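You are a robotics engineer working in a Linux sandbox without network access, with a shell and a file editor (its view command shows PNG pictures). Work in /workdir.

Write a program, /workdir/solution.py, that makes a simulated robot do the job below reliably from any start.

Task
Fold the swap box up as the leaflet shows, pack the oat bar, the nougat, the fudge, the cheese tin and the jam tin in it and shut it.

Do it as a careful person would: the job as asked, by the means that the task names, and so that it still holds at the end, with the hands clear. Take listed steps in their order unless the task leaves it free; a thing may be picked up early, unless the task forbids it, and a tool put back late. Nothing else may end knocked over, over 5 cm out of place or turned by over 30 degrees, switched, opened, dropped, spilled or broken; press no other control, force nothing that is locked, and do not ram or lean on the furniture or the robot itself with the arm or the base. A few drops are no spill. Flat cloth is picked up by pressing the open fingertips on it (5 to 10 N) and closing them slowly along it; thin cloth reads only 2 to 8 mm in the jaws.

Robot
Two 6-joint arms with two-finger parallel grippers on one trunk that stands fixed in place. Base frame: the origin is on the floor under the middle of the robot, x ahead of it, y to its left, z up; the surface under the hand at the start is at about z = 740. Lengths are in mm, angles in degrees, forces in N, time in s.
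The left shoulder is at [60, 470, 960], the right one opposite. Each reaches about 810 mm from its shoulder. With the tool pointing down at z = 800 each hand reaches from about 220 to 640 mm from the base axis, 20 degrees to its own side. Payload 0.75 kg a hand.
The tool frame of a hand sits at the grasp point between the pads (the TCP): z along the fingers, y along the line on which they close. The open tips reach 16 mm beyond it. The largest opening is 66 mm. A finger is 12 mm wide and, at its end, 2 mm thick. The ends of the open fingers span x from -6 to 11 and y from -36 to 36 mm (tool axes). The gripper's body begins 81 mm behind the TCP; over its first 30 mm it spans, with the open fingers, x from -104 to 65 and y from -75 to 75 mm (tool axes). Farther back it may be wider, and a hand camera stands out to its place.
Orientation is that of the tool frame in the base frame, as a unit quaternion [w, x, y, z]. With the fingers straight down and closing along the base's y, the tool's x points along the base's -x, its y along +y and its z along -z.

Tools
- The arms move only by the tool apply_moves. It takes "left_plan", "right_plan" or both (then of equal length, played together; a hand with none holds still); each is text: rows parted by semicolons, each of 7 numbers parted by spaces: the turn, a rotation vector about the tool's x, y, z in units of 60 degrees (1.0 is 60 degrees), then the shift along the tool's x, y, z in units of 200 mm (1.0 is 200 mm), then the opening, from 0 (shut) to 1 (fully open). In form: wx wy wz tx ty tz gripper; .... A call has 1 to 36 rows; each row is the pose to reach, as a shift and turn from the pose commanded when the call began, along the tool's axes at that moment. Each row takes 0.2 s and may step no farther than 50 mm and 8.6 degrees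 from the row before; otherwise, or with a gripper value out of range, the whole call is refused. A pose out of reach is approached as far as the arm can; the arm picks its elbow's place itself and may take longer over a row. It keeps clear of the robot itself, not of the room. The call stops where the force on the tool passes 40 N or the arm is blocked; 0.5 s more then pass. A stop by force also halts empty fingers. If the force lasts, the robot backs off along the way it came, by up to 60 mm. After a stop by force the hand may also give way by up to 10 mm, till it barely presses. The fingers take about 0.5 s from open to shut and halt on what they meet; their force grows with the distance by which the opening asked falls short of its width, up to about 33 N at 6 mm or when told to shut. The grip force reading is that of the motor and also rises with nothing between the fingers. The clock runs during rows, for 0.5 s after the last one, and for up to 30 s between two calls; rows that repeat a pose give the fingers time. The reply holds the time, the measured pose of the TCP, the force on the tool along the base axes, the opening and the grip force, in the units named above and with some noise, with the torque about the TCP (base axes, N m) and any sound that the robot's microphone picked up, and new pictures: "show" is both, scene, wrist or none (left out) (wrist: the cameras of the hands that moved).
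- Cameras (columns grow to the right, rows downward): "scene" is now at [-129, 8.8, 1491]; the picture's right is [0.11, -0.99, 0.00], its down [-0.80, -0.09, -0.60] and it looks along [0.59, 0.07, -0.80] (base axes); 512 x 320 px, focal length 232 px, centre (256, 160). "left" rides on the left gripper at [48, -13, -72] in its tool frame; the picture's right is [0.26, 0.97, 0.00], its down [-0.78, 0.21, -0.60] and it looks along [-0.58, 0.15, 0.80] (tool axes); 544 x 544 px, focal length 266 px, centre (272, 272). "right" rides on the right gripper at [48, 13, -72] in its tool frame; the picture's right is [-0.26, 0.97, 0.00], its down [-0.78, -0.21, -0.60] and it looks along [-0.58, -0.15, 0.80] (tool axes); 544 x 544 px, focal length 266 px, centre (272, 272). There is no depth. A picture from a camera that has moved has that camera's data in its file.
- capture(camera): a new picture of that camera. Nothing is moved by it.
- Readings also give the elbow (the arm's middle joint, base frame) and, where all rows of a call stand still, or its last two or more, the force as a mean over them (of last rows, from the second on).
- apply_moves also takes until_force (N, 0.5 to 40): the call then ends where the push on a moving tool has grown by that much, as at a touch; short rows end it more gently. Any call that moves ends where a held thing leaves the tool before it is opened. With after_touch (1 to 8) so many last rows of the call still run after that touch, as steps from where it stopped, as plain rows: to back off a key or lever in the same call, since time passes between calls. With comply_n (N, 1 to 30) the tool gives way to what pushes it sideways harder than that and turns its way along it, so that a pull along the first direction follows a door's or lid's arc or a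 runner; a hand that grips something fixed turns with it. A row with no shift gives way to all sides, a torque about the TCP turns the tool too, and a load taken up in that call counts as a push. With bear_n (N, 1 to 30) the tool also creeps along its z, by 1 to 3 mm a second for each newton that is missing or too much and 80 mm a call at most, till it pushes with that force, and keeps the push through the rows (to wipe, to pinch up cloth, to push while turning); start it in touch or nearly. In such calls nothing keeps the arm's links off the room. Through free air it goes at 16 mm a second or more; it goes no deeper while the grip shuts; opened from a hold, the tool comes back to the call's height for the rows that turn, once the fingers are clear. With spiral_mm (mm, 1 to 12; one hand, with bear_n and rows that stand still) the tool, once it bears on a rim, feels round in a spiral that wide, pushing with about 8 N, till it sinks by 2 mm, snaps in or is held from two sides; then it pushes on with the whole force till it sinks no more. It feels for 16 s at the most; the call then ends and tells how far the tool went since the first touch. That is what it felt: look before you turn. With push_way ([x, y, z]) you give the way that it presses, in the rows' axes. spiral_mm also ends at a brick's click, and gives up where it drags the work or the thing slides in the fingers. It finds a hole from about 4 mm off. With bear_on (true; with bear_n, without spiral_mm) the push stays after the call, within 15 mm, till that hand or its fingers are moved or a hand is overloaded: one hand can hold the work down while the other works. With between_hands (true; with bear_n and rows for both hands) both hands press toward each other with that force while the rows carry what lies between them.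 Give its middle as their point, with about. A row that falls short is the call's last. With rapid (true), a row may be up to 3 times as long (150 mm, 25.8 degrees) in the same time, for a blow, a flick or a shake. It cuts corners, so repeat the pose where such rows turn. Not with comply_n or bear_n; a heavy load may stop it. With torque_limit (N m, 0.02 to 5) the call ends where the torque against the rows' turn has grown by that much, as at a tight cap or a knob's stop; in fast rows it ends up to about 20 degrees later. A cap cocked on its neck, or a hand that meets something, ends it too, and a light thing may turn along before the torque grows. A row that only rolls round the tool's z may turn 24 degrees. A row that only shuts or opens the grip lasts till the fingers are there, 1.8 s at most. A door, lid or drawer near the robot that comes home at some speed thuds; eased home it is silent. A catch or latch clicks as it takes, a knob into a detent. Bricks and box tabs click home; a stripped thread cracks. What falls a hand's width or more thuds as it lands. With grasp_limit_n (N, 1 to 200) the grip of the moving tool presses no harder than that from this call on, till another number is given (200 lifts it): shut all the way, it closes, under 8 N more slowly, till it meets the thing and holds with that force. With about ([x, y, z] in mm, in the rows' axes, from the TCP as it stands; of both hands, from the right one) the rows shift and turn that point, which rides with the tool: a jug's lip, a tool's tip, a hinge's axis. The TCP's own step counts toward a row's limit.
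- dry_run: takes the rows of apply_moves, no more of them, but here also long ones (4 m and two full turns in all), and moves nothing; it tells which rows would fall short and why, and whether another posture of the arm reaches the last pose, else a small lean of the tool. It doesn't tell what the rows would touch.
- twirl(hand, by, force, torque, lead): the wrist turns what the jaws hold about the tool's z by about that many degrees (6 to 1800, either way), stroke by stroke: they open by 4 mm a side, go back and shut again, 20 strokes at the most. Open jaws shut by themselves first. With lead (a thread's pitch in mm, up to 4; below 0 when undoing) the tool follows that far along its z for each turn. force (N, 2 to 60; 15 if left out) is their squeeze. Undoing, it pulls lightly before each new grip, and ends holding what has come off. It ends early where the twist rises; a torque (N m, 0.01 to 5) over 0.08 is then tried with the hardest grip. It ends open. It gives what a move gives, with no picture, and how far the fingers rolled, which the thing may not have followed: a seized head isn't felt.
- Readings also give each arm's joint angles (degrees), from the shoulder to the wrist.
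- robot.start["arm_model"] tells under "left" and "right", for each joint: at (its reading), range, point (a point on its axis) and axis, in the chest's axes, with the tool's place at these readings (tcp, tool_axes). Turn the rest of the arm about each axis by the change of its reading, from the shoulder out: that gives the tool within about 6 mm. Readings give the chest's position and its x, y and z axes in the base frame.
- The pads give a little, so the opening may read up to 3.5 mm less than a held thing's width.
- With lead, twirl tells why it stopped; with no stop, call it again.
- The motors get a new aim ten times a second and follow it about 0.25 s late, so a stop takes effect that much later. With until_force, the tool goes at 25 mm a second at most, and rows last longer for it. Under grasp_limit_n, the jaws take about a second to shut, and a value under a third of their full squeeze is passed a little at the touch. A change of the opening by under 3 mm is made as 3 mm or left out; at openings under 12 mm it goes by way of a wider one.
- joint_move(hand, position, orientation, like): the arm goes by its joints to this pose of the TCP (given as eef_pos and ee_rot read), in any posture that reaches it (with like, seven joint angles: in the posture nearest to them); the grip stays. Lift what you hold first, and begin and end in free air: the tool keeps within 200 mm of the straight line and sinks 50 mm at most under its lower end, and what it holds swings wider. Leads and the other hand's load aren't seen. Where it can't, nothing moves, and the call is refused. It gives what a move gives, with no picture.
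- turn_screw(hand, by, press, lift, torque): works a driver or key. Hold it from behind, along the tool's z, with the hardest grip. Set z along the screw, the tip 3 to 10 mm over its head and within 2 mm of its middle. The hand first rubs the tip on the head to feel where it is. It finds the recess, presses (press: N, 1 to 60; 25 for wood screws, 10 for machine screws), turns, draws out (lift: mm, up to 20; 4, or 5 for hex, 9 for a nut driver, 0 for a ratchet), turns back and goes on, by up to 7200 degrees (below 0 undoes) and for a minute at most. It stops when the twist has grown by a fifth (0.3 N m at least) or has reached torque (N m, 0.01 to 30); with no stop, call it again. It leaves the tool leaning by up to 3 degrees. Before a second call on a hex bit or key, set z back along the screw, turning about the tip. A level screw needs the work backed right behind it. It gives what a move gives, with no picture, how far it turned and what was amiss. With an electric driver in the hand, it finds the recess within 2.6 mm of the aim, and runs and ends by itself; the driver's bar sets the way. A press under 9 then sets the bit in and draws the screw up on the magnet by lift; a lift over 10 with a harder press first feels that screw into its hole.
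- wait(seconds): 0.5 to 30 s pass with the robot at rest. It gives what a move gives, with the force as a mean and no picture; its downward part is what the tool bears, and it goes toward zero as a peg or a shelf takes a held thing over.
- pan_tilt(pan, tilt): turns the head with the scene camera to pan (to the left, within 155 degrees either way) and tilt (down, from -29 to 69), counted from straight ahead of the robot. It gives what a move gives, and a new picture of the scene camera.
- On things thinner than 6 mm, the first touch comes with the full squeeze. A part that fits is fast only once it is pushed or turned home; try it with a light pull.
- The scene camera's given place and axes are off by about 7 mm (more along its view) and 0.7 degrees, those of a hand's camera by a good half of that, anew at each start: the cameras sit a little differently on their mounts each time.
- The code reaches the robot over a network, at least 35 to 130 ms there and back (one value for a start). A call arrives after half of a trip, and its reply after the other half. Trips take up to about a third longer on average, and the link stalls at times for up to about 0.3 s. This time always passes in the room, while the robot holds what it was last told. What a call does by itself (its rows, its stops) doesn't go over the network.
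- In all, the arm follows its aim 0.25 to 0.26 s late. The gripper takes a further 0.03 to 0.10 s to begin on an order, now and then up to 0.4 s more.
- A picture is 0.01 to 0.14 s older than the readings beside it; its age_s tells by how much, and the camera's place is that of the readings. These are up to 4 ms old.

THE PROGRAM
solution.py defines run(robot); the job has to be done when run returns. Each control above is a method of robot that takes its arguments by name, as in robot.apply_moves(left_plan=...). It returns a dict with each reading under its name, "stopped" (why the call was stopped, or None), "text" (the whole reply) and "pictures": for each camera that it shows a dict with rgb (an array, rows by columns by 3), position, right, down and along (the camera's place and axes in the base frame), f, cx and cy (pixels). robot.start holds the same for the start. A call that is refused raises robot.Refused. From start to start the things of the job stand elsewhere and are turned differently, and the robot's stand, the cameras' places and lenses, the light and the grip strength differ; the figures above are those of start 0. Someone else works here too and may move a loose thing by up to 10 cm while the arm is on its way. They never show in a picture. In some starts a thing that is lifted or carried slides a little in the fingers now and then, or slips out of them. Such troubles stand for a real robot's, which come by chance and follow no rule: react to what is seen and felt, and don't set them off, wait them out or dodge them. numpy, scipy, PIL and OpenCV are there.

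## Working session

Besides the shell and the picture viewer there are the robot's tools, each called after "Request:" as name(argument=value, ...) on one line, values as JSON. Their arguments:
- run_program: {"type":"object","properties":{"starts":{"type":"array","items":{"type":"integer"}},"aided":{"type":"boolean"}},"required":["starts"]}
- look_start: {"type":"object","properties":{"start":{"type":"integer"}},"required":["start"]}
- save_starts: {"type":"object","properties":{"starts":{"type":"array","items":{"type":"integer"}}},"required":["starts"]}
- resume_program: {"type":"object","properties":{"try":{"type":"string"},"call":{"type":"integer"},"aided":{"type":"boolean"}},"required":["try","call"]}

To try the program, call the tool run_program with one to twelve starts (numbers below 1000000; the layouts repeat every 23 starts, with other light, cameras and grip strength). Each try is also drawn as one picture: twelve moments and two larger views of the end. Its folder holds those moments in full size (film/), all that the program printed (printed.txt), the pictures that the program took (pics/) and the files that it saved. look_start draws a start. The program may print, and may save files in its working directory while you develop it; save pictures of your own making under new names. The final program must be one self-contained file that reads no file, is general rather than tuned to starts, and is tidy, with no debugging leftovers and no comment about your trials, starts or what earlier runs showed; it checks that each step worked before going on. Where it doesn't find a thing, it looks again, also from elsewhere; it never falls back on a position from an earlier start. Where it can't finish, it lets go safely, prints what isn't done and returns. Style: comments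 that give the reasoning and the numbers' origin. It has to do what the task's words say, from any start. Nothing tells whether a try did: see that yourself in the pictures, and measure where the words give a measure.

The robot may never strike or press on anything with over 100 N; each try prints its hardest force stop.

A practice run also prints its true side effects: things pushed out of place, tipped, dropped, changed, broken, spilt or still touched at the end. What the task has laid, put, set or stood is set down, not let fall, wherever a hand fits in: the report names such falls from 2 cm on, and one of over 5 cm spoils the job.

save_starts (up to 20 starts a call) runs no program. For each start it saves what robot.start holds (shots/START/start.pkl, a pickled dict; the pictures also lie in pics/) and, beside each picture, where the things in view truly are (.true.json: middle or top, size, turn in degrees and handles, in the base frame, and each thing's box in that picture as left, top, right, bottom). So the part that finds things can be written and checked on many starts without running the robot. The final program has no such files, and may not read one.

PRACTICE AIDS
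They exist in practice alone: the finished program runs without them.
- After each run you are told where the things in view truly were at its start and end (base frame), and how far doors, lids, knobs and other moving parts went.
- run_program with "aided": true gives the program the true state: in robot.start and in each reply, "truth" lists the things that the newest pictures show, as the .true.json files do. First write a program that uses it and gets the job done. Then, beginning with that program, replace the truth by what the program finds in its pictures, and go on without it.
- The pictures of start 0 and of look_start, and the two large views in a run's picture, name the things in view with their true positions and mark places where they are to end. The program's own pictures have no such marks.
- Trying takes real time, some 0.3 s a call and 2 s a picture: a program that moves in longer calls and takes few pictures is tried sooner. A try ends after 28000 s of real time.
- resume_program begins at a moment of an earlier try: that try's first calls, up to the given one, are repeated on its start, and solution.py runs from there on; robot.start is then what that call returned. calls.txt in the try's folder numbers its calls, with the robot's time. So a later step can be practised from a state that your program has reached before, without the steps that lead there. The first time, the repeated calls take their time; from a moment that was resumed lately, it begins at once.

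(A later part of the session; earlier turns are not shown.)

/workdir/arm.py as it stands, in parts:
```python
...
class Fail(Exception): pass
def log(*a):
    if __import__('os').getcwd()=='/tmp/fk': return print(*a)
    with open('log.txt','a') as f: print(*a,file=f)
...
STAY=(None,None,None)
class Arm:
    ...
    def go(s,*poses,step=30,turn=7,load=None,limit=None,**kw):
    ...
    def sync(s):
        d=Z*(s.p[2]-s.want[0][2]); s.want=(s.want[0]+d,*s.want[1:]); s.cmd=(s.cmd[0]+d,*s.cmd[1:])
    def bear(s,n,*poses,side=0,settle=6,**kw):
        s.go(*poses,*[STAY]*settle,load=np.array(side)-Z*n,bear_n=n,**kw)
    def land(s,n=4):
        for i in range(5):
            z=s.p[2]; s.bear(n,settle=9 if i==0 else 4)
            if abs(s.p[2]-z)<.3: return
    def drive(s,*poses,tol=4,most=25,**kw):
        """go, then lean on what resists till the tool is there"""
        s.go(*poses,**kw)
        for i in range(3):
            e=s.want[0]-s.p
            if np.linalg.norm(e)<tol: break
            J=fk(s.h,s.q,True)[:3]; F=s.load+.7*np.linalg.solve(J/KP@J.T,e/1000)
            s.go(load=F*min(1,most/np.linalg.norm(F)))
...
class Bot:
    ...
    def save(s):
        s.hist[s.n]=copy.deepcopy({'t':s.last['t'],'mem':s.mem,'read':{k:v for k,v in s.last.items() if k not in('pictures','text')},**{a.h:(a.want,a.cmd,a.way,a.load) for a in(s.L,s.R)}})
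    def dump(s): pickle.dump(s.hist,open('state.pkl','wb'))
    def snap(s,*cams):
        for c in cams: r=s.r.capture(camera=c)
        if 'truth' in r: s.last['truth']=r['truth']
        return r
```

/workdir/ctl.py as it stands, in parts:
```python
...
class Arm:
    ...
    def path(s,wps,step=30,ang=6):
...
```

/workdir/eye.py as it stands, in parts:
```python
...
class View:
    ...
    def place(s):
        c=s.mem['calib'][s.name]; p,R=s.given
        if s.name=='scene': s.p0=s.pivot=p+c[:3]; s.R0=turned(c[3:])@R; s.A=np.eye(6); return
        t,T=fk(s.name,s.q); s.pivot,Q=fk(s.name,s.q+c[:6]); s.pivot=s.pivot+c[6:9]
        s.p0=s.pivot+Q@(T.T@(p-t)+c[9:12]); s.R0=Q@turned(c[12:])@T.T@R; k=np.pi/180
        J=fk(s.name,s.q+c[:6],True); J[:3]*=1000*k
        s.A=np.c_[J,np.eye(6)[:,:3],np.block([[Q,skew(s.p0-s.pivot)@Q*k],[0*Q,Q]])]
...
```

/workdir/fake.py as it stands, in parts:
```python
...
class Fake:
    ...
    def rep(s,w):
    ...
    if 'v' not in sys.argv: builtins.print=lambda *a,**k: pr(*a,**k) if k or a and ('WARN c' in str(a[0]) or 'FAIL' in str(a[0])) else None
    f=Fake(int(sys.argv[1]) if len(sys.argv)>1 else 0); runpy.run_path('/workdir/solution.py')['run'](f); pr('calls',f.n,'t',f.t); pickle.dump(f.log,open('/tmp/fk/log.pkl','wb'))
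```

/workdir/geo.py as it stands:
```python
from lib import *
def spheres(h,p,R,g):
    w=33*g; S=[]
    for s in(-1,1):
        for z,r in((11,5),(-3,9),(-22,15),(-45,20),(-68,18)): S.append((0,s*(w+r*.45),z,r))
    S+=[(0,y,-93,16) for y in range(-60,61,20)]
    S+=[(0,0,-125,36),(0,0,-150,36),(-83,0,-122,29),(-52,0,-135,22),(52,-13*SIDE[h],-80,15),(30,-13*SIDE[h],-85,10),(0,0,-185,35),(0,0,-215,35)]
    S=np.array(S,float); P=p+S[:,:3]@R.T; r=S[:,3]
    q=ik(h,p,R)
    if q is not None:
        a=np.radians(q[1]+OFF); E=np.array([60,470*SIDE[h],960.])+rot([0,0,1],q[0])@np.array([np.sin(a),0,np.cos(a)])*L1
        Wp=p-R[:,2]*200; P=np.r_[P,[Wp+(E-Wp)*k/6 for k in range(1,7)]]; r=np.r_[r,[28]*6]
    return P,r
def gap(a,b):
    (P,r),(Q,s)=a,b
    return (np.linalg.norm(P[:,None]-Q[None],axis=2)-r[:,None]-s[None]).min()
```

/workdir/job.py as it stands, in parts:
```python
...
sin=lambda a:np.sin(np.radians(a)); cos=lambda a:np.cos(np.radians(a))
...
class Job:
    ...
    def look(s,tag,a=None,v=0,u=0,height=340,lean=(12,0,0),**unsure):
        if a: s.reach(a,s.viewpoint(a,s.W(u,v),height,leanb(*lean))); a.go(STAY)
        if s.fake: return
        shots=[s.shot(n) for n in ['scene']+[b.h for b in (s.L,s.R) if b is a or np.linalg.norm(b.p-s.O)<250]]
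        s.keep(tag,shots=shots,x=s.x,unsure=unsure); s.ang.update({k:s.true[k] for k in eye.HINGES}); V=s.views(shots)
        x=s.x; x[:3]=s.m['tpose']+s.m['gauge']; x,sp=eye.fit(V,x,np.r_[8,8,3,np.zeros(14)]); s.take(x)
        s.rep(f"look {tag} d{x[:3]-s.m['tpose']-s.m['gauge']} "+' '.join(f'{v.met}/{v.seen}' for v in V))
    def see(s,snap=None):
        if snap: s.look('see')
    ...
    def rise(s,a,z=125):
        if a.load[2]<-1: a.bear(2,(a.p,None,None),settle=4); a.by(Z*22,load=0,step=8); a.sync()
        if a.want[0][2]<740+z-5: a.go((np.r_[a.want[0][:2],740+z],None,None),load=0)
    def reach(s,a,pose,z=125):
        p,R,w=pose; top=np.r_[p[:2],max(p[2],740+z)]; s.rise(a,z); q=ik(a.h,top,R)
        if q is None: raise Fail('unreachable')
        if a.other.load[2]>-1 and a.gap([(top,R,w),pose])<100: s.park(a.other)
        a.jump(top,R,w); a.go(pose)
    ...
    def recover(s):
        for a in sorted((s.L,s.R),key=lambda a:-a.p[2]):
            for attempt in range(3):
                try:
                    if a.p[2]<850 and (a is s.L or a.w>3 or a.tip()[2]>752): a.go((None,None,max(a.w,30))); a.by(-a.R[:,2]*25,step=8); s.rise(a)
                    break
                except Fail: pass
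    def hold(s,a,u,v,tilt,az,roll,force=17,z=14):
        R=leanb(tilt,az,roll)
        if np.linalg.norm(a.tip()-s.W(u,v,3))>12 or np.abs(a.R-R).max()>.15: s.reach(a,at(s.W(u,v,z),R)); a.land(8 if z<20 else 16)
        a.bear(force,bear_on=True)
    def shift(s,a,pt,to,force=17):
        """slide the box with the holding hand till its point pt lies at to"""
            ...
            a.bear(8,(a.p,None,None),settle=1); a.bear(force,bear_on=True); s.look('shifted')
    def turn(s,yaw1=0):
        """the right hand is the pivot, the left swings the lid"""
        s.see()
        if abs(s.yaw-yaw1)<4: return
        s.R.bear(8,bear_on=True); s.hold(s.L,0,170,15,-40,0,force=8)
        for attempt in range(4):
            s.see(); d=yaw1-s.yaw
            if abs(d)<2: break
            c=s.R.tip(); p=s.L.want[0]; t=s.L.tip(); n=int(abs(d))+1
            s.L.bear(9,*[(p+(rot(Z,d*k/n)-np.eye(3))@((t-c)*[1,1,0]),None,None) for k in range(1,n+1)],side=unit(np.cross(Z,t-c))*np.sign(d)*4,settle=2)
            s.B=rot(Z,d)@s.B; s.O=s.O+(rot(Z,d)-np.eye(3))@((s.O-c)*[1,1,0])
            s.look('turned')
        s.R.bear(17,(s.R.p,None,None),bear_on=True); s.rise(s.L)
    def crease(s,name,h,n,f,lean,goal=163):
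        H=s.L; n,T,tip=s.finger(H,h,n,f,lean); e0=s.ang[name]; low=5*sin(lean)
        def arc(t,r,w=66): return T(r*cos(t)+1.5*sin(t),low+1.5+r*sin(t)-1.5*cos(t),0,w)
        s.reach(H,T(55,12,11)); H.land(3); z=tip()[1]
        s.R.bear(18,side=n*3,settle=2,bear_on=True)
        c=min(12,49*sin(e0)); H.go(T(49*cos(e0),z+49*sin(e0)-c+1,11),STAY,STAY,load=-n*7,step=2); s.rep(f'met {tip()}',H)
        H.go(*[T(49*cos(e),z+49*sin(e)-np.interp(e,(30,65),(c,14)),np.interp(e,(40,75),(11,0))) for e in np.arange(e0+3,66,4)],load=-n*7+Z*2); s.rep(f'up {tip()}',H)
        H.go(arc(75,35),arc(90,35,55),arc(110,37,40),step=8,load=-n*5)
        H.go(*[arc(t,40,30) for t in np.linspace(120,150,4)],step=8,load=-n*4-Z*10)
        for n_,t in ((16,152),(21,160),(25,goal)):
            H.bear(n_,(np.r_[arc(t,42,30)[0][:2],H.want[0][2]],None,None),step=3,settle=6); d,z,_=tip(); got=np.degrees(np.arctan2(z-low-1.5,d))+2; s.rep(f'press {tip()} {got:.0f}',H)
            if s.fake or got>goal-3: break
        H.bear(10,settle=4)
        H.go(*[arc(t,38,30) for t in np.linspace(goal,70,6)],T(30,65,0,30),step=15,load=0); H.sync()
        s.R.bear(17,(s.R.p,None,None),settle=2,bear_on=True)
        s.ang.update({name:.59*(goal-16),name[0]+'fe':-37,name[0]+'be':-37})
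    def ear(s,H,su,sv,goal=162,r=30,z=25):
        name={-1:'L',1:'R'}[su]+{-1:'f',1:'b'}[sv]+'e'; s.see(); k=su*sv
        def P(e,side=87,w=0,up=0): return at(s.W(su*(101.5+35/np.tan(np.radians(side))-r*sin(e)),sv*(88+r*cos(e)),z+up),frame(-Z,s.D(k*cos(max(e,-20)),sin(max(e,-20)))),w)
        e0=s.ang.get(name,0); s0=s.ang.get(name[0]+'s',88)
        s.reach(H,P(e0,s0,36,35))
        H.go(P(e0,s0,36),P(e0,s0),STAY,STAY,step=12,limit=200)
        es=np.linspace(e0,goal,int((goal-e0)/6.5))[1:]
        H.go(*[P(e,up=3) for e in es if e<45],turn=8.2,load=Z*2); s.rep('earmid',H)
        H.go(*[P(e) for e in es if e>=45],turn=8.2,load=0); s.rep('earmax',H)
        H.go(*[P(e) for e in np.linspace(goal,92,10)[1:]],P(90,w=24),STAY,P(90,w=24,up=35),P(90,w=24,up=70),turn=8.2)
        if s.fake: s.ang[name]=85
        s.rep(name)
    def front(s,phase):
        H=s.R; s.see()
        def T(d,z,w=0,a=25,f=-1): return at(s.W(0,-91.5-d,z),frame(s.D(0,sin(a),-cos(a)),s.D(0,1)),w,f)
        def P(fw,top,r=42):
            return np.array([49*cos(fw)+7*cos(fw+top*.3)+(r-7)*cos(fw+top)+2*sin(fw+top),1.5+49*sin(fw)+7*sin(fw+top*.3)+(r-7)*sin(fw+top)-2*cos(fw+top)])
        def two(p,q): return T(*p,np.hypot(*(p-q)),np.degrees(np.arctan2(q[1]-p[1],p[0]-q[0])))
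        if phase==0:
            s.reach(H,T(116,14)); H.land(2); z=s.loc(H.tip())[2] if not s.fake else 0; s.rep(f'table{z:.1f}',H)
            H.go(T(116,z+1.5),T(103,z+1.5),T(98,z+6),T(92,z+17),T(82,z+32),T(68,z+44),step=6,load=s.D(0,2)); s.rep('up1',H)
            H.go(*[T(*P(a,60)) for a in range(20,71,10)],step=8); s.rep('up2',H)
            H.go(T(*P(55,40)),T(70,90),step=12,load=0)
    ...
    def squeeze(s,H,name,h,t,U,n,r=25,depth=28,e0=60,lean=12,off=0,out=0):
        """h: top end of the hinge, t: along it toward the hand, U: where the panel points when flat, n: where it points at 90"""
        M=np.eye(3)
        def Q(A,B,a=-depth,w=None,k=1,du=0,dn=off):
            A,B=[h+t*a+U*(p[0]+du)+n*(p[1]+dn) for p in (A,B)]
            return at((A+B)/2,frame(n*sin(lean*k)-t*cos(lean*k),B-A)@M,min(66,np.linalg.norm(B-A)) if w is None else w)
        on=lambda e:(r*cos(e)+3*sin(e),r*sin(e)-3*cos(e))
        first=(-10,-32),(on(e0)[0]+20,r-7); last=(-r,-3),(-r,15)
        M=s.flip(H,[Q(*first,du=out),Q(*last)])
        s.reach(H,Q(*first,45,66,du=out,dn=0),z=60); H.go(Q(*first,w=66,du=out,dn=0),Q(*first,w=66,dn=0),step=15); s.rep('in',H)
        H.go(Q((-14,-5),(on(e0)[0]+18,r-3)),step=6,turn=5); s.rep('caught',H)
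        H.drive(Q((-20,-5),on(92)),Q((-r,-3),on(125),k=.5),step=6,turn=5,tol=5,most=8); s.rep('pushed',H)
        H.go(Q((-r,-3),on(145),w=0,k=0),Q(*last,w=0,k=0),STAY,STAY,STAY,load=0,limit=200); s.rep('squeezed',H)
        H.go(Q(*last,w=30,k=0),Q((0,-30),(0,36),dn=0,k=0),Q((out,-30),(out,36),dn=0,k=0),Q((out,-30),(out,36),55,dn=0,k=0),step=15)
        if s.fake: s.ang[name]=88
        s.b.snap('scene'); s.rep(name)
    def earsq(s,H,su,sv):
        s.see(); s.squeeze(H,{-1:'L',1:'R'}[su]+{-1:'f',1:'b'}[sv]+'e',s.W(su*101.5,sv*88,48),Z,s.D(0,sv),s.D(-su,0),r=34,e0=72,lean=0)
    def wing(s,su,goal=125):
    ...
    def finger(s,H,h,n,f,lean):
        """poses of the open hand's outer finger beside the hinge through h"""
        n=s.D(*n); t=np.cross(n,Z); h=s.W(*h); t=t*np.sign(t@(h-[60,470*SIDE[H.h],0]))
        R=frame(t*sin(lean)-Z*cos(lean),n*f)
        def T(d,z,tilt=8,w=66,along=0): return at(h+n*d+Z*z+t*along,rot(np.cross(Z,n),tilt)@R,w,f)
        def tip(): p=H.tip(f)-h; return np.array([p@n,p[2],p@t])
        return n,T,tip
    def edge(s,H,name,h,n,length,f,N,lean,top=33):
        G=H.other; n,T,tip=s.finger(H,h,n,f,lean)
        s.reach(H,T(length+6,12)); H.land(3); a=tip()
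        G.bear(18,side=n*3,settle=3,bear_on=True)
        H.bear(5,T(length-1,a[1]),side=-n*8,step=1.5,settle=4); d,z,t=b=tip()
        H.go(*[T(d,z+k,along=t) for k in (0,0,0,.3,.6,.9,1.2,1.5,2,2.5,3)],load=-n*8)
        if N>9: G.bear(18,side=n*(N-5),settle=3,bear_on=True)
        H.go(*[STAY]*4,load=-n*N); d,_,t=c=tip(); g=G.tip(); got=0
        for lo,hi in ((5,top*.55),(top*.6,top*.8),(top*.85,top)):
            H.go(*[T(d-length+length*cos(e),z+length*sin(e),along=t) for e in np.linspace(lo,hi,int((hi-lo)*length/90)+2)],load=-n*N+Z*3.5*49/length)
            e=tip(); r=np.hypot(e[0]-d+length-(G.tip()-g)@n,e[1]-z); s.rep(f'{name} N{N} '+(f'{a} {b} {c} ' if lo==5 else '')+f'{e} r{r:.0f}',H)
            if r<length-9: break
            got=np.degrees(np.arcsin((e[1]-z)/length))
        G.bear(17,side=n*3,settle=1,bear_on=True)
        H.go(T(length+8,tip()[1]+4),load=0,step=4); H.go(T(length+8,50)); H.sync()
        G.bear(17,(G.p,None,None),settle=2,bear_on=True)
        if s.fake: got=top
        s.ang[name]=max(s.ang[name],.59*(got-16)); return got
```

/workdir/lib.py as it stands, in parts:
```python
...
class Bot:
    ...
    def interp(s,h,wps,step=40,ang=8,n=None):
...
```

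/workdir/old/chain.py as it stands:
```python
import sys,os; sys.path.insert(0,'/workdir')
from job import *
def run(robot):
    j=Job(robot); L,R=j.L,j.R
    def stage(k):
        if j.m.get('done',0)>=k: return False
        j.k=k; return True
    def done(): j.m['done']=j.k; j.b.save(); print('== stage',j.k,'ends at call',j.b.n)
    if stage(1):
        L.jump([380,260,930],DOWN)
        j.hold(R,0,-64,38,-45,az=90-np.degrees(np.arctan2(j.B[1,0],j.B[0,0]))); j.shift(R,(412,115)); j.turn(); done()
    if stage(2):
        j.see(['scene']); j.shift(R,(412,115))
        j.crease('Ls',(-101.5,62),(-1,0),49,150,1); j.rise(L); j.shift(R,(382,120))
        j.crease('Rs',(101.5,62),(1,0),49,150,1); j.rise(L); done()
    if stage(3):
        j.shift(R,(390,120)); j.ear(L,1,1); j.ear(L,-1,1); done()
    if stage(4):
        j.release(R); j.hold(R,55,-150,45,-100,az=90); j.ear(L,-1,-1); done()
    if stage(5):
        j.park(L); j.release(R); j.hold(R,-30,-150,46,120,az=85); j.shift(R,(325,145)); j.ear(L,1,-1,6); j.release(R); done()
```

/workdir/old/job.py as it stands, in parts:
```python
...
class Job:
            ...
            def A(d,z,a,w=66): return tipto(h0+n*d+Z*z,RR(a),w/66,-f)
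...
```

```bash
cd /workdir; cat lib.py; cat cn.py mont.py; ls runs | tail -8; cat runs/072_start3/log.txt | cut -c1-200 | tail -60
```

```text
import numpy as np, cv2, pickle
from scipy.spatial.transform import Rotation as Rot
np.set_printoptions(precision=1,suppress=True,linewidth=200)
def q2R(q): return Rot.from_quat([q[1],q[2],q[3],q[0]]).as_matrix()
def R2q(R):
    q=Rot.from_matrix(R).as_quat(); return [q[3],q[0],q[1],q[2]]
def unit(v): v=np.array(v,float); return v/np.linalg.norm(v)
def rot(ax,deg): return Rot.from_rotvec(unit(ax)*np.radians(deg)).as_matrix()
def frame(z,y):
    z=unit(z); y=np.array(y,float); y=unit(y-z*(y@z)); return np.c_[np.cross(y,z),y,z]
DOWN=frame([0,0,-1],[0,1,0])
class Bot:
    def __init__(s,robot):
        s.r=robot; s.last=robot.start
        s.cmd={h:[s.pos(h),s.R(h)] for h in('left','right')}
        s.grip={h:min(1,s.last[h+'_grip_width']/66) for h in('left','right')}
    def pos(s,h): return np.array(s.last[h+'_eef_pos'],float)
    def R(s,h): return q2R(s.last[h+'_ee_rot'])
    def F(s,h): return np.array(s.last[h+'_force'],float)
    def rows(s,h,path):
        p0,R0=s.cmd[h]; out=[]
        for p,R,g in path:
            w=np.degrees(Rot.from_matrix(R0.T@R).as_rotvec())/60; t=R0.T@(p-p0)/200
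            out.append(' '.join('%.5f'%v for v in [*w,*t,g]))
        return ';'.join(out)
    def interp(s,h,wps,step=40,ang=8,n=None):
        p0,R0=s.cmd[h]; g0=s.grip[h]; path=[]
        for p,R,g in wps:
            p=p0 if p is None else np.array(p,float); R=R0 if R is None else R; g=g0 if g is None else g
            rv=Rot.from_matrix(R0.T@R).as_rotvec()
            k=n or max(1,int(np.ceil(max(np.linalg.norm(p-p0)/step,np.degrees(np.linalg.norm(rv))/ang))))
            for i in range(1,k+1): path.append((p0+(p-p0)*i/k,R0@Rot.from_rotvec(rv*i/k).as_matrix(),g))
            p0,R0,g0=p,R,g
        return path
    def play(s,paths,show=None,**kw):
        n=max(len(p) for p in paths.values())
        paths={h:p+[p[-1]]*(n-len(p)) for h,p in paths.items()}
        for a in range(0,n,36):
            args={h+'_plan':s.rows(h,p[a:a+36]) for h,p in paths.items()}
            if show and a+36>=n: args['show']=show
            s.last=s.r.apply_moves(**args,**kw)
            for h,p in paths.items():
                e=p[a:a+36][-1]; s.cmd[h]=[e[0],e[1]]; s.grip[h]=e[2]
            if s.last['stopped']:
                print('STOPPED',s.last['stopped'])
                for h in paths: s.cmd[h]=[s.pos(h),s.R(h)]
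                break
        return s.last
    def go(s,h,p=None,R=None,g=None,step=40,ang=8,**kw):
        return s.play({h:s.interp(h,[(p,R,g)],step,ang)},**kw)
    def rep(s,h,tag=''):
        print(tag,h,'t',s.last['t'],'pos',s.pos(h),'err',s.pos(h)-s.cmd[h][0],'rerr',np.degrees(Rot.from_matrix(s.R(h)@s.cmd[h][1].T).as_rotvec()),'F',s.F(h),'w',s.last[h+'_grip_width'],s.last[h+'_grip_force'],'J',s.last[h+'_joint angles'])
def camR(h,look,up):
    """tool orientation so the hand camera looks along `look` with picture-up toward `up`"""
    sg=1 if h=='left' else -1
    C=np.c_[[0.26*sg,0.97,0],[-0.78,0.21*sg,-0.6],[-0.58,0.15*sg,0.8]]
    U,_,V=np.linalg.svd(C); C=U@V
    a=unit(look); d=-np.array(up,float); d=unit(d-a*(a@d))
    return np.c_[np.cross(d,a),d,a]@C.T
def campos(h): return np.array([48,-13 if h=='left' else 13,-72.])
SIDE={'left':1,'right':-1}
L1,L2,L3,OFF=305.94,300.,200.,11.31
def ik(h,p,R,flip=False):
    """joint angles (deg): yaw(left +), shoulder, elbow, roll, pitch, twist; None if out of reach"""
    w=np.array(p)-R[:,2]*L3-[60,470*SIDE[h],960]
    r=np.hypot(w[0],w[1]); az=np.arctan2(w[1],w[0]); d=np.hypot(r,w[2])
    if d>L1+L2-.5 or d<60: return None
    a=np.arccos((L1**2+d*d-L2**2)/(2*L1*d)); up=np.arctan2(w[2],r)+a
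    j2=90-np.degrees(up)-OFF
    el=np.degrees(np.arctan2(w[2]-L1*np.sin(up),r-L1*np.cos(up))); j4=90-j2-el
    B=rot([0,0,1],np.degrees(az))@rot([0,1,0],-el)
    M=B.T@R@np.array([[0,0,-1],[0,1,0],[1,0,0]])@rot([1,0,0],0)
    M=B.T@np.c_[R[:,2],R[:,1],-R[:,0]]
    j5,j6,j7=Rot.from_matrix(M).as_euler('XYX',degrees=True)
    if flip: j5,j6,j7=(j5+360)%360-180,-j6,(j7+360)%360-180
    return np.array([np.degrees(az),j2,j4,j5,j6,j7])
def margin(h,p,R):
    j=ik(h,p,R)
    if j is None: return -99
    return min(65-j[1],j[2]-14,120-j[4],170-abs(j[5]))

def extra(r):
    return ' | '.join(l for l in r['text'].split('\n') if not l.startswith(('t:','left_','right_','chest','head','left joints','right joints','stops so')))
SH={'left side':'Ls','right side':'Rs','left front ear':'Lfe','right front ear':'Rfe','left back ear':'Lbe','right back ear':'Rbe','front wall':'fw','wall top':'wt','inner wall':'iw','back wall':'bw','lid':'lid','lid flap':'flap','left lid wing':'Lw','right lid wing':'Rw'}
def tr(r):
    o=[]
    for t in r.get('truth') or []:
        n=t['name']
        if n=='swap box': o.insert(0,f"box{[int(v) for v in t['centre']]}y{t['yaw']:.0f}t{t['tilt']:.0f}")
        elif n[9:] in SH and 'now' in t and abs(t["now"])>.7: o.append(f"{SH[n[9:]]}={t[chr(110)+chr(111)+chr(119)]:.0f}")
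    return ' '.join(o)
def tipto(tip,R,g=0,f=0):
    """TCP for a fingertip at tip: f=+-1 picks a finger of the open hand"""
    return np.array(tip,float)-R@np.array([0,f*33*g,16.])
def fk(h,q,jac=False):
    S=np.array([60,470*SIDE[h],960.]); B0=rot([0,0,1],q[0]); a=np.radians(q[1]+OFF)
    E=S+B0@np.array([np.sin(a),0,np.cos(a)])*L1
    B=B0@rot([0,1,0],q[1]+q[2]-90); Wp=E+B[:,0]*L2
    B5=B@rot([1,0,0],q[3]); M=B5@rot([0,1,0],q[4])@rot([1,0,0],q[5])
    R=np.c_[-M[:,2],M[:,1],M[:,0]]; p=Wp+R[:,2]*L3
    if not jac: return p,R
    ax=[np.array([0,0,1.]),B0[:,1],B0[:,1],B[:,0],B5[:,1],R[:,2]]; pt=[S,S,E,Wp,Wp,Wp]
    return np.array([np.r_[np.cross(x,p-o)/1000,x] for x,o in zip(ax,pt)]).T
def boxpose(r):
    """origin and yaw matrix from the truth (dev only)"""
    T={t['name']:t for t in r['truth']}; t=T['swap box']
    c=np.array(t['centre'][:2]); yaw=t['yaw']
    P={'left side':(-101.5,0),'right side':(101.5,0),'front wall':(0,-91.5),'back wall':(0,91.5)}
    A=[(0,0)];Bq=[c]
    for k,v in P.items():
        if 'swap box '+k in T: A.append(v); Bq.append(T['swap box '+k]['pivot'][:2])
    if len(A)>2:
        A=np.array(A,float);Bq=np.array(Bq,float); a=A-A.mean(0); q=Bq-Bq.mean(0)
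        y2=np.degrees(np.arctan2((a[:,0]*q[:,1]-a[:,1]*q[:,0]).sum(),(a*q).sum())); yaw=np.clip(y2,yaw-.5,yaw+.5)
        c=Bq.mean(0)-rot([0,0,1],yaw)[:2,:2]@A.mean(0)
    return np.r_[c,740.],rot([0,0,1],yaw)
def hinge(r,k):
    for t in r.get('truth') or []:
        if SH.get(t['name'][9:])==k: return t['now']
    return np.nan
import pickle,sys,glob
"""cn.py run_start call|=stage [done]"""
r,st=sys.argv[1].split('_'); d='runs/%03d_start%s'%(int(r),st); H=pickle.load(open(d+'/state.pkl','rb'))
k=min(k for k in H if H[k]['mem'].get('done',0)>=int(sys.argv[2][1:])) if sys.argv[2][0]=='=' else int(sys.argv[2]); t=H[k]['t']
L=[l.split() for l in open(d+'/calls.txt') if l[0].isdigit()]
print(d,k,min((l for l in L if l[3]!='capture'),key=lambda l:abs(float(l[1])-t)))
open('resume.txt','w').write('/workdir/'+d+' '+' '.join(sys.argv[3:]))
import sys,cv2,numpy as np
def mont(files,out,cols=3,scale=1.0,labels=None):
    ims=[cv2.imread(f) if isinstance(f,str) else f for f in files]
    ims=[cv2.resize(i,None,fx=scale,fy=scale,interpolation=cv2.INTER_CUBIC if scale>1 else cv2.INTER_AREA) for i in ims]
    h=max(i.shape[0] for i in ims);w=max(i.shape[1] for i in ims)
    rows=(len(ims)+cols-1)//cols
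    M=np.zeros((rows*h,cols*w,3),np.uint8)
    for k,i in enumerate(ims):
        r,c=divmod(k,cols);M[r*h:r*h+i.shape[0],c*w:c*w+i.shape[1]]=i
        l=labels[k] if labels else (files[k][-28:] if isinstance(files[k],str) else str(k))
        cv2.putText(M,l,(c*w+3,r*h+14),0,0.45,(0,255,255),1)
    cv2.imwrite(out,M)
if __name__=='__main__':
    mont(sys.argv[4:],sys.argv[1],int(sys.argv[2]),float(sys.argv[3]))
070_start11
070_start2
070_start3
070_start4
071_start3
072_start11
072_start2
072_start3
cal [364.6 101.5   4. ] [367.3  98.3   4.1] ['156/157', '154/154', '100/100', '74/74', '87/87', '14/14', '67/67', '22/22', '97/97', '13/13', '59/59', '158/160', '72/73', '129/129', '123/123', '80/80',
== 1 @ 36
#41 look held d[ 0.7  0.6 -0.2] 121/122 44/45  box [368 100   4] 
#49 look shifted d[2.7 0.9 0.1] 175/176 42/42  box [418 129  10] 
#55 look shifted d[2.6 1.  0.2] 174/174 41/41  box [418 129  10] 
#62 look turned d[2.8 0.7 0.1] 163/164 7/7 34/34  box [425 129   6] 
#63 look turned d[ 2.3  0.5 -0. ] 160/160 11/12 39/39  box [429 129   4] 
#64 look turned d[2.5 0.8 0.1] 160/160 11/12 38/39  box [431 128   3] 
#65 look turned d[2.5 0.6 0. ] 158/158 11/11 34/34  box [433 128   2] 
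== 2 @ 69
#77 look shifted d[1.7 0.9 0.1] 182/183 42/42 37/38  box [420 132   1] 
#83 look shifted d[1.5 0.5 0.1] 179/180 42/42 37/38  box [417 128   1] 
#86 look pre d[2.2 1.  0.1] 177/177 114/114 37/37  box [417 128   1] 
#96 Ls N12 [56.3 -1.  -1.9] [49.  -1.4 -2.5] [48.   2.1 -4.6] [44.6 12.7 -7.3] r48 e[ 1  3 -1] F[-11  -1  -9] w66 box [421 129  -1] Ls=16
#97 Ls N12 [41.5 20.8 -7.2] r48 e[1 3 0] F[-13   0  -6] w66 box [421 129  -1] Ls=26
#98 Ls N12 [ 11.1  32.9 -15.2] r36 e[28 13  8] F[ 3  0 -4] w66 box [421 129  -1] Ls=11
#106 look lifted d[1.9 0.9 0.1] 173/174 110/110 27/28  box [422 130  -1] 
#113 met [46.8  1.3 -0.5] e[1 1 1] F[-11   5   4] w66 box [422 130  -1] 
#114 up [18.3 31.6 -0.2] e[4 1 3] F[-10   5   2] w66 box [423 130  -2] Ls=66
#117 press [-32.9  22.3  -0.5] 150 e[-4  1  0] F[-3  3 16] w30 box [423 130  -2] Ls=146 Lbe=-28 Lfe=-28
#118 press [-36.4  15.8  -0.5] 161 e[-3  1  0] F[ 0  1 15] w29 box [423 130  -2] Ls=158 Lbe=-65 Lfe=-65
#125 look side d[2.3 1.  0.2] 180/181 131/131 27/28  box [424 131  -2] Ls=89 Lbe=-36 Lfe=-36
== 3 @ 125
#140 look shifted d[2.3 0.7 0.1] 172/174 26/26  box [404 133  -4] 
#146 look shifted d[2.  0.8 0.1] 172/174 31/31  box [400 128  -4] 
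#149 look pre d[2.  0.6 0.2] 164/166 149/149 28/28  box [400 128  -4] 
#159 Rs N12 [52.  -0.2 -1.2] [49.2 -0.6  1.8] [46.7 -0.4 11.1] [46.  8. 13.] r49 e[ 1 -2 -7] F[24 -5 -6] w66 box [400 128  -4] Rs=10
#160 Rs N12 [44.1 15.8 13. ] r49 e[ 2 -2 -6] F[24 -3 -6] w66 box [400 128  -4] Rs=19
#161 Rs N12 [41.2 22.8 12.9] r50 e[ 2 -1 -4] F[23 -3 -4] w66 box [400 128  -4] Rs=28
#169 look lifted d[2.  0.8 0. ] 157/159 152/152 27/27  box [400 128  -4] Rs=9
#175 met [45.1  5.4  8.9] e[-3 -8  5] F[19 -6 -6] w66 box [400 129  -4] Rs=15
#176 up [20.7 37.5  6.9] e[-1 -6  7] F[16 -3 -4] w66 box [399 129  -3] Rs=63
#179 press [-33.6  24.2   6.5] 150 e[ 2 -6  0] F[ 1  0 15] w30 box [399 130  -3] Rs=144 Rbe=-20 Rfe=-20
#180 press [-35.7  19.6   6.4] 157 e[ 3 -6  0] F[-5  2 22] w30 box [399 130  -3] Rs=151 Rbe=-43 Rfe=-43
#181 press [-38.8  13.4   6.5] 167 e[ 1 -6  0] F[-8  5 29] w29 box [399 130  -3] Rs=161 Rbe=-79 Rfe=-79
#188 look side d[1.9 0.4 0.3] 170/174 135/153 22/22  box [400 130  -3] Rs=90 Rfe=-41
== 4 @ 188
```

```bash
cd /workdir; ls runs/072_start3 runs/072_start3/pics | head -60; cat lidchain.py; cat chain.py
```

```text
runs/072_start3:
calls.txt
film
film.png
log.txt
looks
pics
printed.txt
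solution.py
state.pkl

runs/072_start3/pics:
000_left.json
000_left.png
000_right.json
000_right.png
000_scene.json
000_scene.png
001_scene.json
001_scene.png
006_left.json
006_left.png
010_left.json
010_left.png
013_left.json
013_left.png
017_left.json
017_left.png
021_left.json
021_left.png
024_left.json
024_left.png
028_left.json
028_left.png
032_left.json
032_left.png
038_right.json
038_right.png
041_right.json
041_right.png
045_right.json
045_right.png
048_right.json
048_right.png
052_right.json
052_right.png
056_right.json
056_right.png
059_right.json
059_right.png
063_right.json
063_right.png
065_scene.json
065_scene.png
073_scene.json
073_scene.png
074_right.json
074_right.png
084_scene.json
084_scene.png
import sys,os; sys.path.insert(0,'/workdir')
from job import *
def run(robot):
    j=Job(robot); L,R=j.L,j.R
    if j.fake: j.O=np.array([364,77,740.]); j.B=np.eye(3); j.ang.update(Ls=90,Rs=90,Lfe=90,Rfe=90,Lbe=90,Rbe=90,fw=90,wt=90,iw=90)
    H3=(R,0,45,32,75,0)
    def s13(): j.hold(*H3); j.shift(R,(0,0),(400,30)); j.back()
    def s14(): j.hold(*H3,force=22,z=14); j.wing(1)
    def s15(): j.hold(*H3,force=22); j.wing(-1)
    def s16(): j.flap()
    def s17(): j.park(L); j.shift(R,(0,0),(345,25)); j.park(R)
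    def s18():
        for a in [('oat bar',-54,33,34,20,5),('nougat',52,36,32,28,5),('fudge',0,44,40,25,5),('cheese tin',-45,-45,52,0,10),('jam tin',45,-45,52,8,10)]: j.pack(*a)
        j.park(R)
    def s19(): j.close()
    for k,f in enumerate([s13,s14,s15,s16,s17,s18,s19],13):
        if j.m.get('done',0)>=k: continue
        f()
        j.m['done']=k; j.b.save(); print('==',k,'@',j.b.n)
import sys,os; sys.path.insert(0,'/workdir')
from job import *
def run(robot):
    j=Job(robot); L,R=j.L,j.R
    H1=(R,0,-64,38,90,-45)
    def s1(): j.park(L); j.hold(*H1); j.shift(R,(0,0),(406,145)); j.turn()
    def s2(): j.see(['scene']); j.hold(*H1); j.shift(R,(-101.5,62),(308,208)); j.crease('Ls',(-101.5,62),(-1,0),49,163,1); j.rise(L)
    def s3(): j.hold(*H1); j.shift(R,(101.5,62),(508,208)); j.crease('Rs',(101.5,62),(1,0),49,163,1); j.rise(L)
    def s4(): j.hold(*H1); j.ear(L,1,1)
    def s5(): j.hold(*H1); j.ear(L,-1,1)
    def s6(): j.park(L); j.hold(R,58,-137,37,88,167); j.ear(L,-1,-1)
    def s7(): j.park(L); j.hold(R,-63,-137,30,96,114); j.shift(R,(101.5,-88),(440,76)); j.ear(L,1,-1)
    def s8(): j.park(L); j.park(R); j.lift(L,'iw',(0,-147.4),(0,-1),45.6,-1,rest=8)
    H2=(L,5,15,30,-92,-50)
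    def s9(): j.hold(*H2); j.front(0); j.rise(R); j.shift(L,(0,0),(355,110))
    def s10(): j.hold(L,15,-108,47,-92,-11,z=26); j.front(1); j.rise(R)
    def s11(): j.hold(*H2); j.shift(L,(0,0),(355,80)); j.front(2); j.rise(R)
    for k,f in enumerate([s1,s2,s3,s4,s5,s6,s7,s8,s9,s10,s11],1):
        if j.m.get('done',0)>=k: continue
        for attempt in range(2):
            try: f(); break
            except Fail as e:
                print('FAIL',k,e)
                if attempt or k>=10 or str(e)!='stopped': return
                for a in (L,R):
                    if a.p[2]<850 and (a is L)==(k<9): a.go((None,None,max(a.w,30))); a.by(Z*25,step=8); j.rise(a)
        j.m['done']=k; j.b.save(); print('==',k,'@',j.b.n)
```

```bash
cd /workdir; ls runs/072_start3/pics/*.png | tail -3; python3 mont.py /tmp/a.png 3 0.9 $(ls runs/072_start3/pics/*.png | tail -3)
```

```text
runs/072_start3/pics/278_scene.png
runs/072_start3/pics/279_left.png
runs/072_start3/pics/280_right.png
```

View /tmp/a.png

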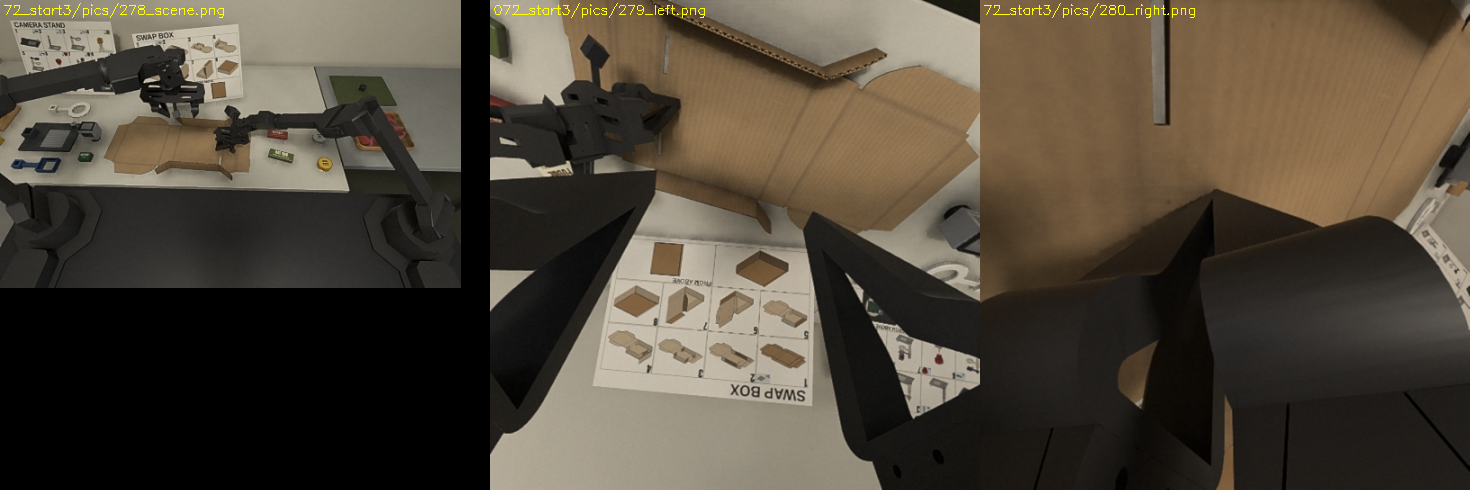

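```bash
cd /workdir; cp job.py old/job72.py; cp solution.py old/sol72.py
python3 - <<'E'
import re
s=open('job.py').read()
# place()
s=s.replace("    def turn(s,yaw1=0):","""    def place(s,*to,tol=10):
        for attempt in range(4):
            if abs(s.yaw-2)>5: s.hold(s.R,0,-58,40,90,-70); s.turn(2)
            elif np.linalg.norm(s.O[:2]-to)>tol: s.rise(s.R); s.hold(s.L,0,65,25,-60,0); s.shift(s.L,(0,0),to)
            else: break
    def turn(s,yaw1=0):""")
s=s.replace("            s.see(); d=yaw1-s.yaw\n            if abs(d)<2: break\n","            d=yaw1-s.yaw\n            if abs(d)<2.5: break\n            d+=np.sign(d)*2\n")
s=s.replace("        s.see()\n        if abs(s.yaw-yaw1)<4: return\n","")
a=s.index("    def crease("); b=s.index("    def ear(")
s=s[:a]+'''    def crease(s,H,e0,h,n,f,lean,goal=163,tilt=0,wide=(66,55,40,30)):
        G=H.other; n,T0,tip=s.finger(H,h,n,f,lean); low=5*sin(lean)
        T=lambda d,z,a,w=wide[0]:T0(d,z,a+tilt,w)
        def arc(t,r,w=wide[0]): return T(r*cos(t)+1.5*sin(t),low+1.5+r*sin(t)-1.5*cos(t),0,w)
        s.reach(H,T(55,12,11)); H.land(3); z=tip()[1]
        G.bear(18,side=n*3,settle=2,bear_on=True)
        c=min(12,49*sin(e0)); H.go(T(49*cos(e0)-c*sin(tilt),z+49*sin(e0)-c+1,11),STAY,STAY,load=-n*7,step=2); s.rep(f'met {tip()}',H)
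        H.go(*[T(49*cos(e)-c*sin(tilt),z+49*sin(e)-np.interp(e,(30,65),(c,14)),np.interp(e,(40,75),(11,0))) for e in np.arange(e0+3,66,4)],load=-n*7+Z*2); s.rep(f'up {tip()}',H)
        H.go(arc(75,35),arc(90,35,wide[1]),arc(110,37,wide[2]),step=8,load=-n*5)
        H.go(*[arc(t,40,wide[3]) for t in np.linspace(120,goal-13,4)],step=8,load=-n*4-Z*10)
        for n_,t in ((16,goal-11),(21,goal-3),(25,goal)) if goal>155 else ():
            H.bear(n_,(np.r_[arc(t,42,wide[3])[0][:2],H.want[0][2]],None,None),step=3,settle=6); d,z,_=tip(); got=np.degrees(np.arctan2(z-low-1.5,d))+2; s.rep(f'press {tip()} {got:.0f}',H)
            if s.fake or got>goal-3 or got<0: break
        if goal>155: H.bear(10,settle=4)
        else: H.drive(arc(goal,38,wide[3]),step=6,most=14); s.rep(f'over {tip()}',H)
        H.go(*[arc(t,38,wide[3]) for t in np.linspace(goal,goal*.43,6)],T(30+tilt*1.5,65,0,wide[3]),step=15,load=0); H.sync()
        G.bear(17,(G.p,None,None),settle=2,bear_on=True)
'''+s[b:]
s=s.replace("+'e'; s.see(); k=su*sv","+'e'; k=su*sv").replace("        s.see(); s.squeeze(H,{-1","        s.squeeze(H,{-1")
s=s.replace("        s.ang[name]=max(s.ang[name],.59*(got-16)); return got","        return got")
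s=s.replace("H=s.R; s.see()\n        def T(d,z,w=0,a=25","H=s.R\n        def T(d,z,w=0,a=25")
s=s.replace("s.b.snap('scene'); s.rep(name)\n    def earsq","s.rep(name)\n    def earsq")
s=s.replace("    def see(s,snap=None):","    def expect(s,**a): s.ang.update(a)\n    def see(s,snap=None):")
open('job.py','w').write(s)
E
cat > solution.py <<'E'
import sys,os; sys.path.insert(0,'/workdir')
from job import *
def run(robot):
    j=Job(robot); L,R=j.L,j.R; A=j.ang
    H2=(L,5,15,30,-92,-50); H3=(R,0,45,32,75,0); LR={-1:'L',1:'R'}
    def side(su):
        k=LR[su]+'s'
        for i in range(5):
            if A[k]>70: break
            j.place(*{-1:(412,128),1:(362,132)}[su]); j.hold(R,-8*su,-58,40,90,70*su); j.look('pre',L)
            if A[k]<4:
                got=j.edge(L,k,(su*101.5,-15),(su,0),49,-su,12+i,{-1:0,1:20}[su]); A[k]=9; j.look('lifted',L,**{k:(0,30)})
                if A[k]<4: continue
            j.crease(L,A[k],(su*101.5,35),(su,0),-su,{-1:0,1:12}[su]); j.expect(**{k:87,k[0]+'fe':-37,k[0]+'be':-37}); j.look('side',L,**{k:(0,100),k[0]+'fe':(-60,10),k[0]+'be':(-60,10)})
        else: raise Fail('lift')
    def ear(su,sv):
        k=LR[su]+{-1:'f',1:'b'}[sv]+'e'
        for i in range(5):
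            if A[k]>=83: break
            j.place(*{-1:(412,128),1:(338,160)}[su])
            j.hold(R,*{(1,1):(0,-58,40,90,-70),(-1,1):(8,-58,40,90,-70),(-1,-1):(58,-137,37,88,167),(1,-1):(-63,-137,30,96,114)}[su,sv]); j.look('pre')
            if A[k]<50: j.ear(L,su,sv); A[k]=72
            else: j.earsq(L,su,sv); A[k]=90
            j.look('ear',L,**{k:(-50,110)})
        else: raise Fail('ear')
    def top():
        for i in range(5):
            if A['wt']+A['iw']>55: break
            j.place(338,160); j.hold(L,25,-108,47,-92,-11,z=20); j.look('pre')
            if A['wt']+A['iw']<5:
                j.edge(R,'iw',(-15,-144),(0,-1),49,-1,11+i,0,top=46); A['iw']=9; j.look('lifted',R,v=-150,lean=(25,90,0),height=260,iw=(0,30))
                if A['wt']+A['iw']<5: continue
            j.crease(R,A['wt']+A['iw'],(-15,-144),(0,-1),-1,0,goal=148,tilt=20,wide=(30,20,0,0)); j.expect(wt=8,iw=64); j.look('top',R,v=-150,lean=(25,90,0),height=260,iw=(0,100),wt=(0,60))
        else: raise Fail('top')
    def lock():
        j.place(332,100); j.hold(*H2); j.look('pre'); j.front(2); j.expect(fw=90,wt=90,iw=90); j.look('front',R,v=-100,lean=(25,90,0),height=260,fw=(0,95),iw=(0,100),wt=(0,100))
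    steps=[j.calibrate,lambda:side(1),lambda:side(-1),lambda:ear(-1,1),lambda:ear(-1,-1),lambda:ear(1,1),lambda:ear(1,-1),top,lock]
    try:
      for k,f in enumerate(steps,1):
        if j.m.get('done',0)>=k: continue
        for attempt in range(3):
            try: f(); break
            except Fail as e:
                print('FAIL',k,e,'@',j.b.n); log('FAIL',k,e)
                if attempt==2 or str(e)!='stopped': return
                j.recover(); j.look('recovered',L)
        j.m['done']=k; j.b.save(); log('==',k,'@',j.b.n)
    finally: j.b.dump(); print({k:round(v) for k,v in j.true.items() if abs(v)>2})
E
python3 fake.py 0; python3 fake.py 3
```

```text
  WARN call 67 edge hands [ 9. 21. 16.]
  WARN call 126 edge hands [ 2. 21. 10.]
  WARN call 137 bear joint left [ -61.   27.  115.   18.   34. -172.]
  WARN call 313 bear table left 18.0
  WARN call 326 bear hands [13. 19. 19.]
FAIL 8 hands @ 327
FAIL 8 hands
calls 327 t 589.1999999999981
  WARN call 67 edge hands [11. 21. 16.]
  WARN call 126 edge hands [ 4. 21. 10.]
  WARN call 313 bear table left 18.0
  WARN call 327 edge hands [13. 19. 19.]
FAIL 8 hands @ 328
FAIL 8 hands
calls 328 t 591.0999999999984/workdir/job.py:305: RuntimeWarning: invalid value encountered in arcsin
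  got=np.degrees(np.arcsin((e[1]-z)/length))
```

```bash
cd /workdir; sed -i 's/j.hold(L,25,-108,47,-92,-11,z=20)/j.hold(L,-12,-108,47,-92,-11,z=20)/; s/(-15,-144)/(35,-144)/g' solution.py; sed -i 's/got=np.degrees(np.arcsin((e\[1\]-z)\/length))/got=np.degrees(np.arcsin(min(1,(e[1]-z)\/length)))/' job.py; python3 fake.py 3
```

```text
  WARN call 67 edge hands [11. 21. 16.]
  WARN call 126 edge hands [ 4. 21. 10.]
  WARN call 313 bear table left 18.0
  WARN call 324 bear hands [ 1. 19. 16.]
FAIL 8 hands @ 324
FAIL 8 hands
calls 324 t 582.899999999997
```

```bash
cd /workdir; python3 - <<'E'
s=open('job.py').read()
s=s.replace("def edge(s,H,name,h,n,length,f,N,lean,top=33):\n        G=H.other; n,T,tip=s.finger(H,h,n,f,lean)","def edge(s,H,name,h,n,length,f,N,lean,top=33,tilt=8,w=66):\n        G=H.other; n,T0,tip=s.finger(H,h,n,f,lean); T=lambda d,z,along=0:T0(d,z,tilt,w,along)")
open('job.py','w').write(s)
E
sed -i 's/11+i,0,top=46)/11+i,0,top=46,tilt=16,w=28)/' solution.py; python3 fake.py 3
```

```text
  WARN call 67 edge hands [11. 21. 16.]
  WARN call 126 edge hands [ 4. 21. 10.]
  WARN call 313 bear table left 18.0
  WARN call 325 edge hands [ 5. 19. 16.]
FAIL 8 hands @ 327
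FAIL 8 hands
calls 327 t 587.5999999999977
```

```bash
cd /workdir; sed -i "s/^    f=Fake(int/    import arm; arm.KP*=8\n    f=Fake(int/" fake.py; python3 fake.py 3
```

```text
  WARN call 123 edge hands [12. 21. 19.]
  WARN call 287 bear table left 17.0
  WARN call 304 edge hands [13. 19. 16.]
  WARN call 320 crease hands [10. 19. 16.]
FAIL 8 hands @ 320
FAIL 8 hands
calls 320 t 579.6999999999961
```

```bash
cd /workdir; sed -i 's/j.hold(L,-12,-108,47,-92,-11,z=20)/j.hold(L,12,-108,47,-92,-11,z=20)/; s/(35,-144)/(-25,-144)/g; s/11+i,0,top=46/11+i,6,top=46/; s/-1,0,goal=148,tilt=20/-1,6,goal=148,tilt=22/' solution.py; python3 fake.py 3
```

```text
  WARN call 123 edge hands [12. 21. 19.]
  WARN call 287 bear table left 17.0
  WARN call 367 front joint right [63. 68. 33. -6. 88. 60.]
calls 373 t 659.6000000000082
```

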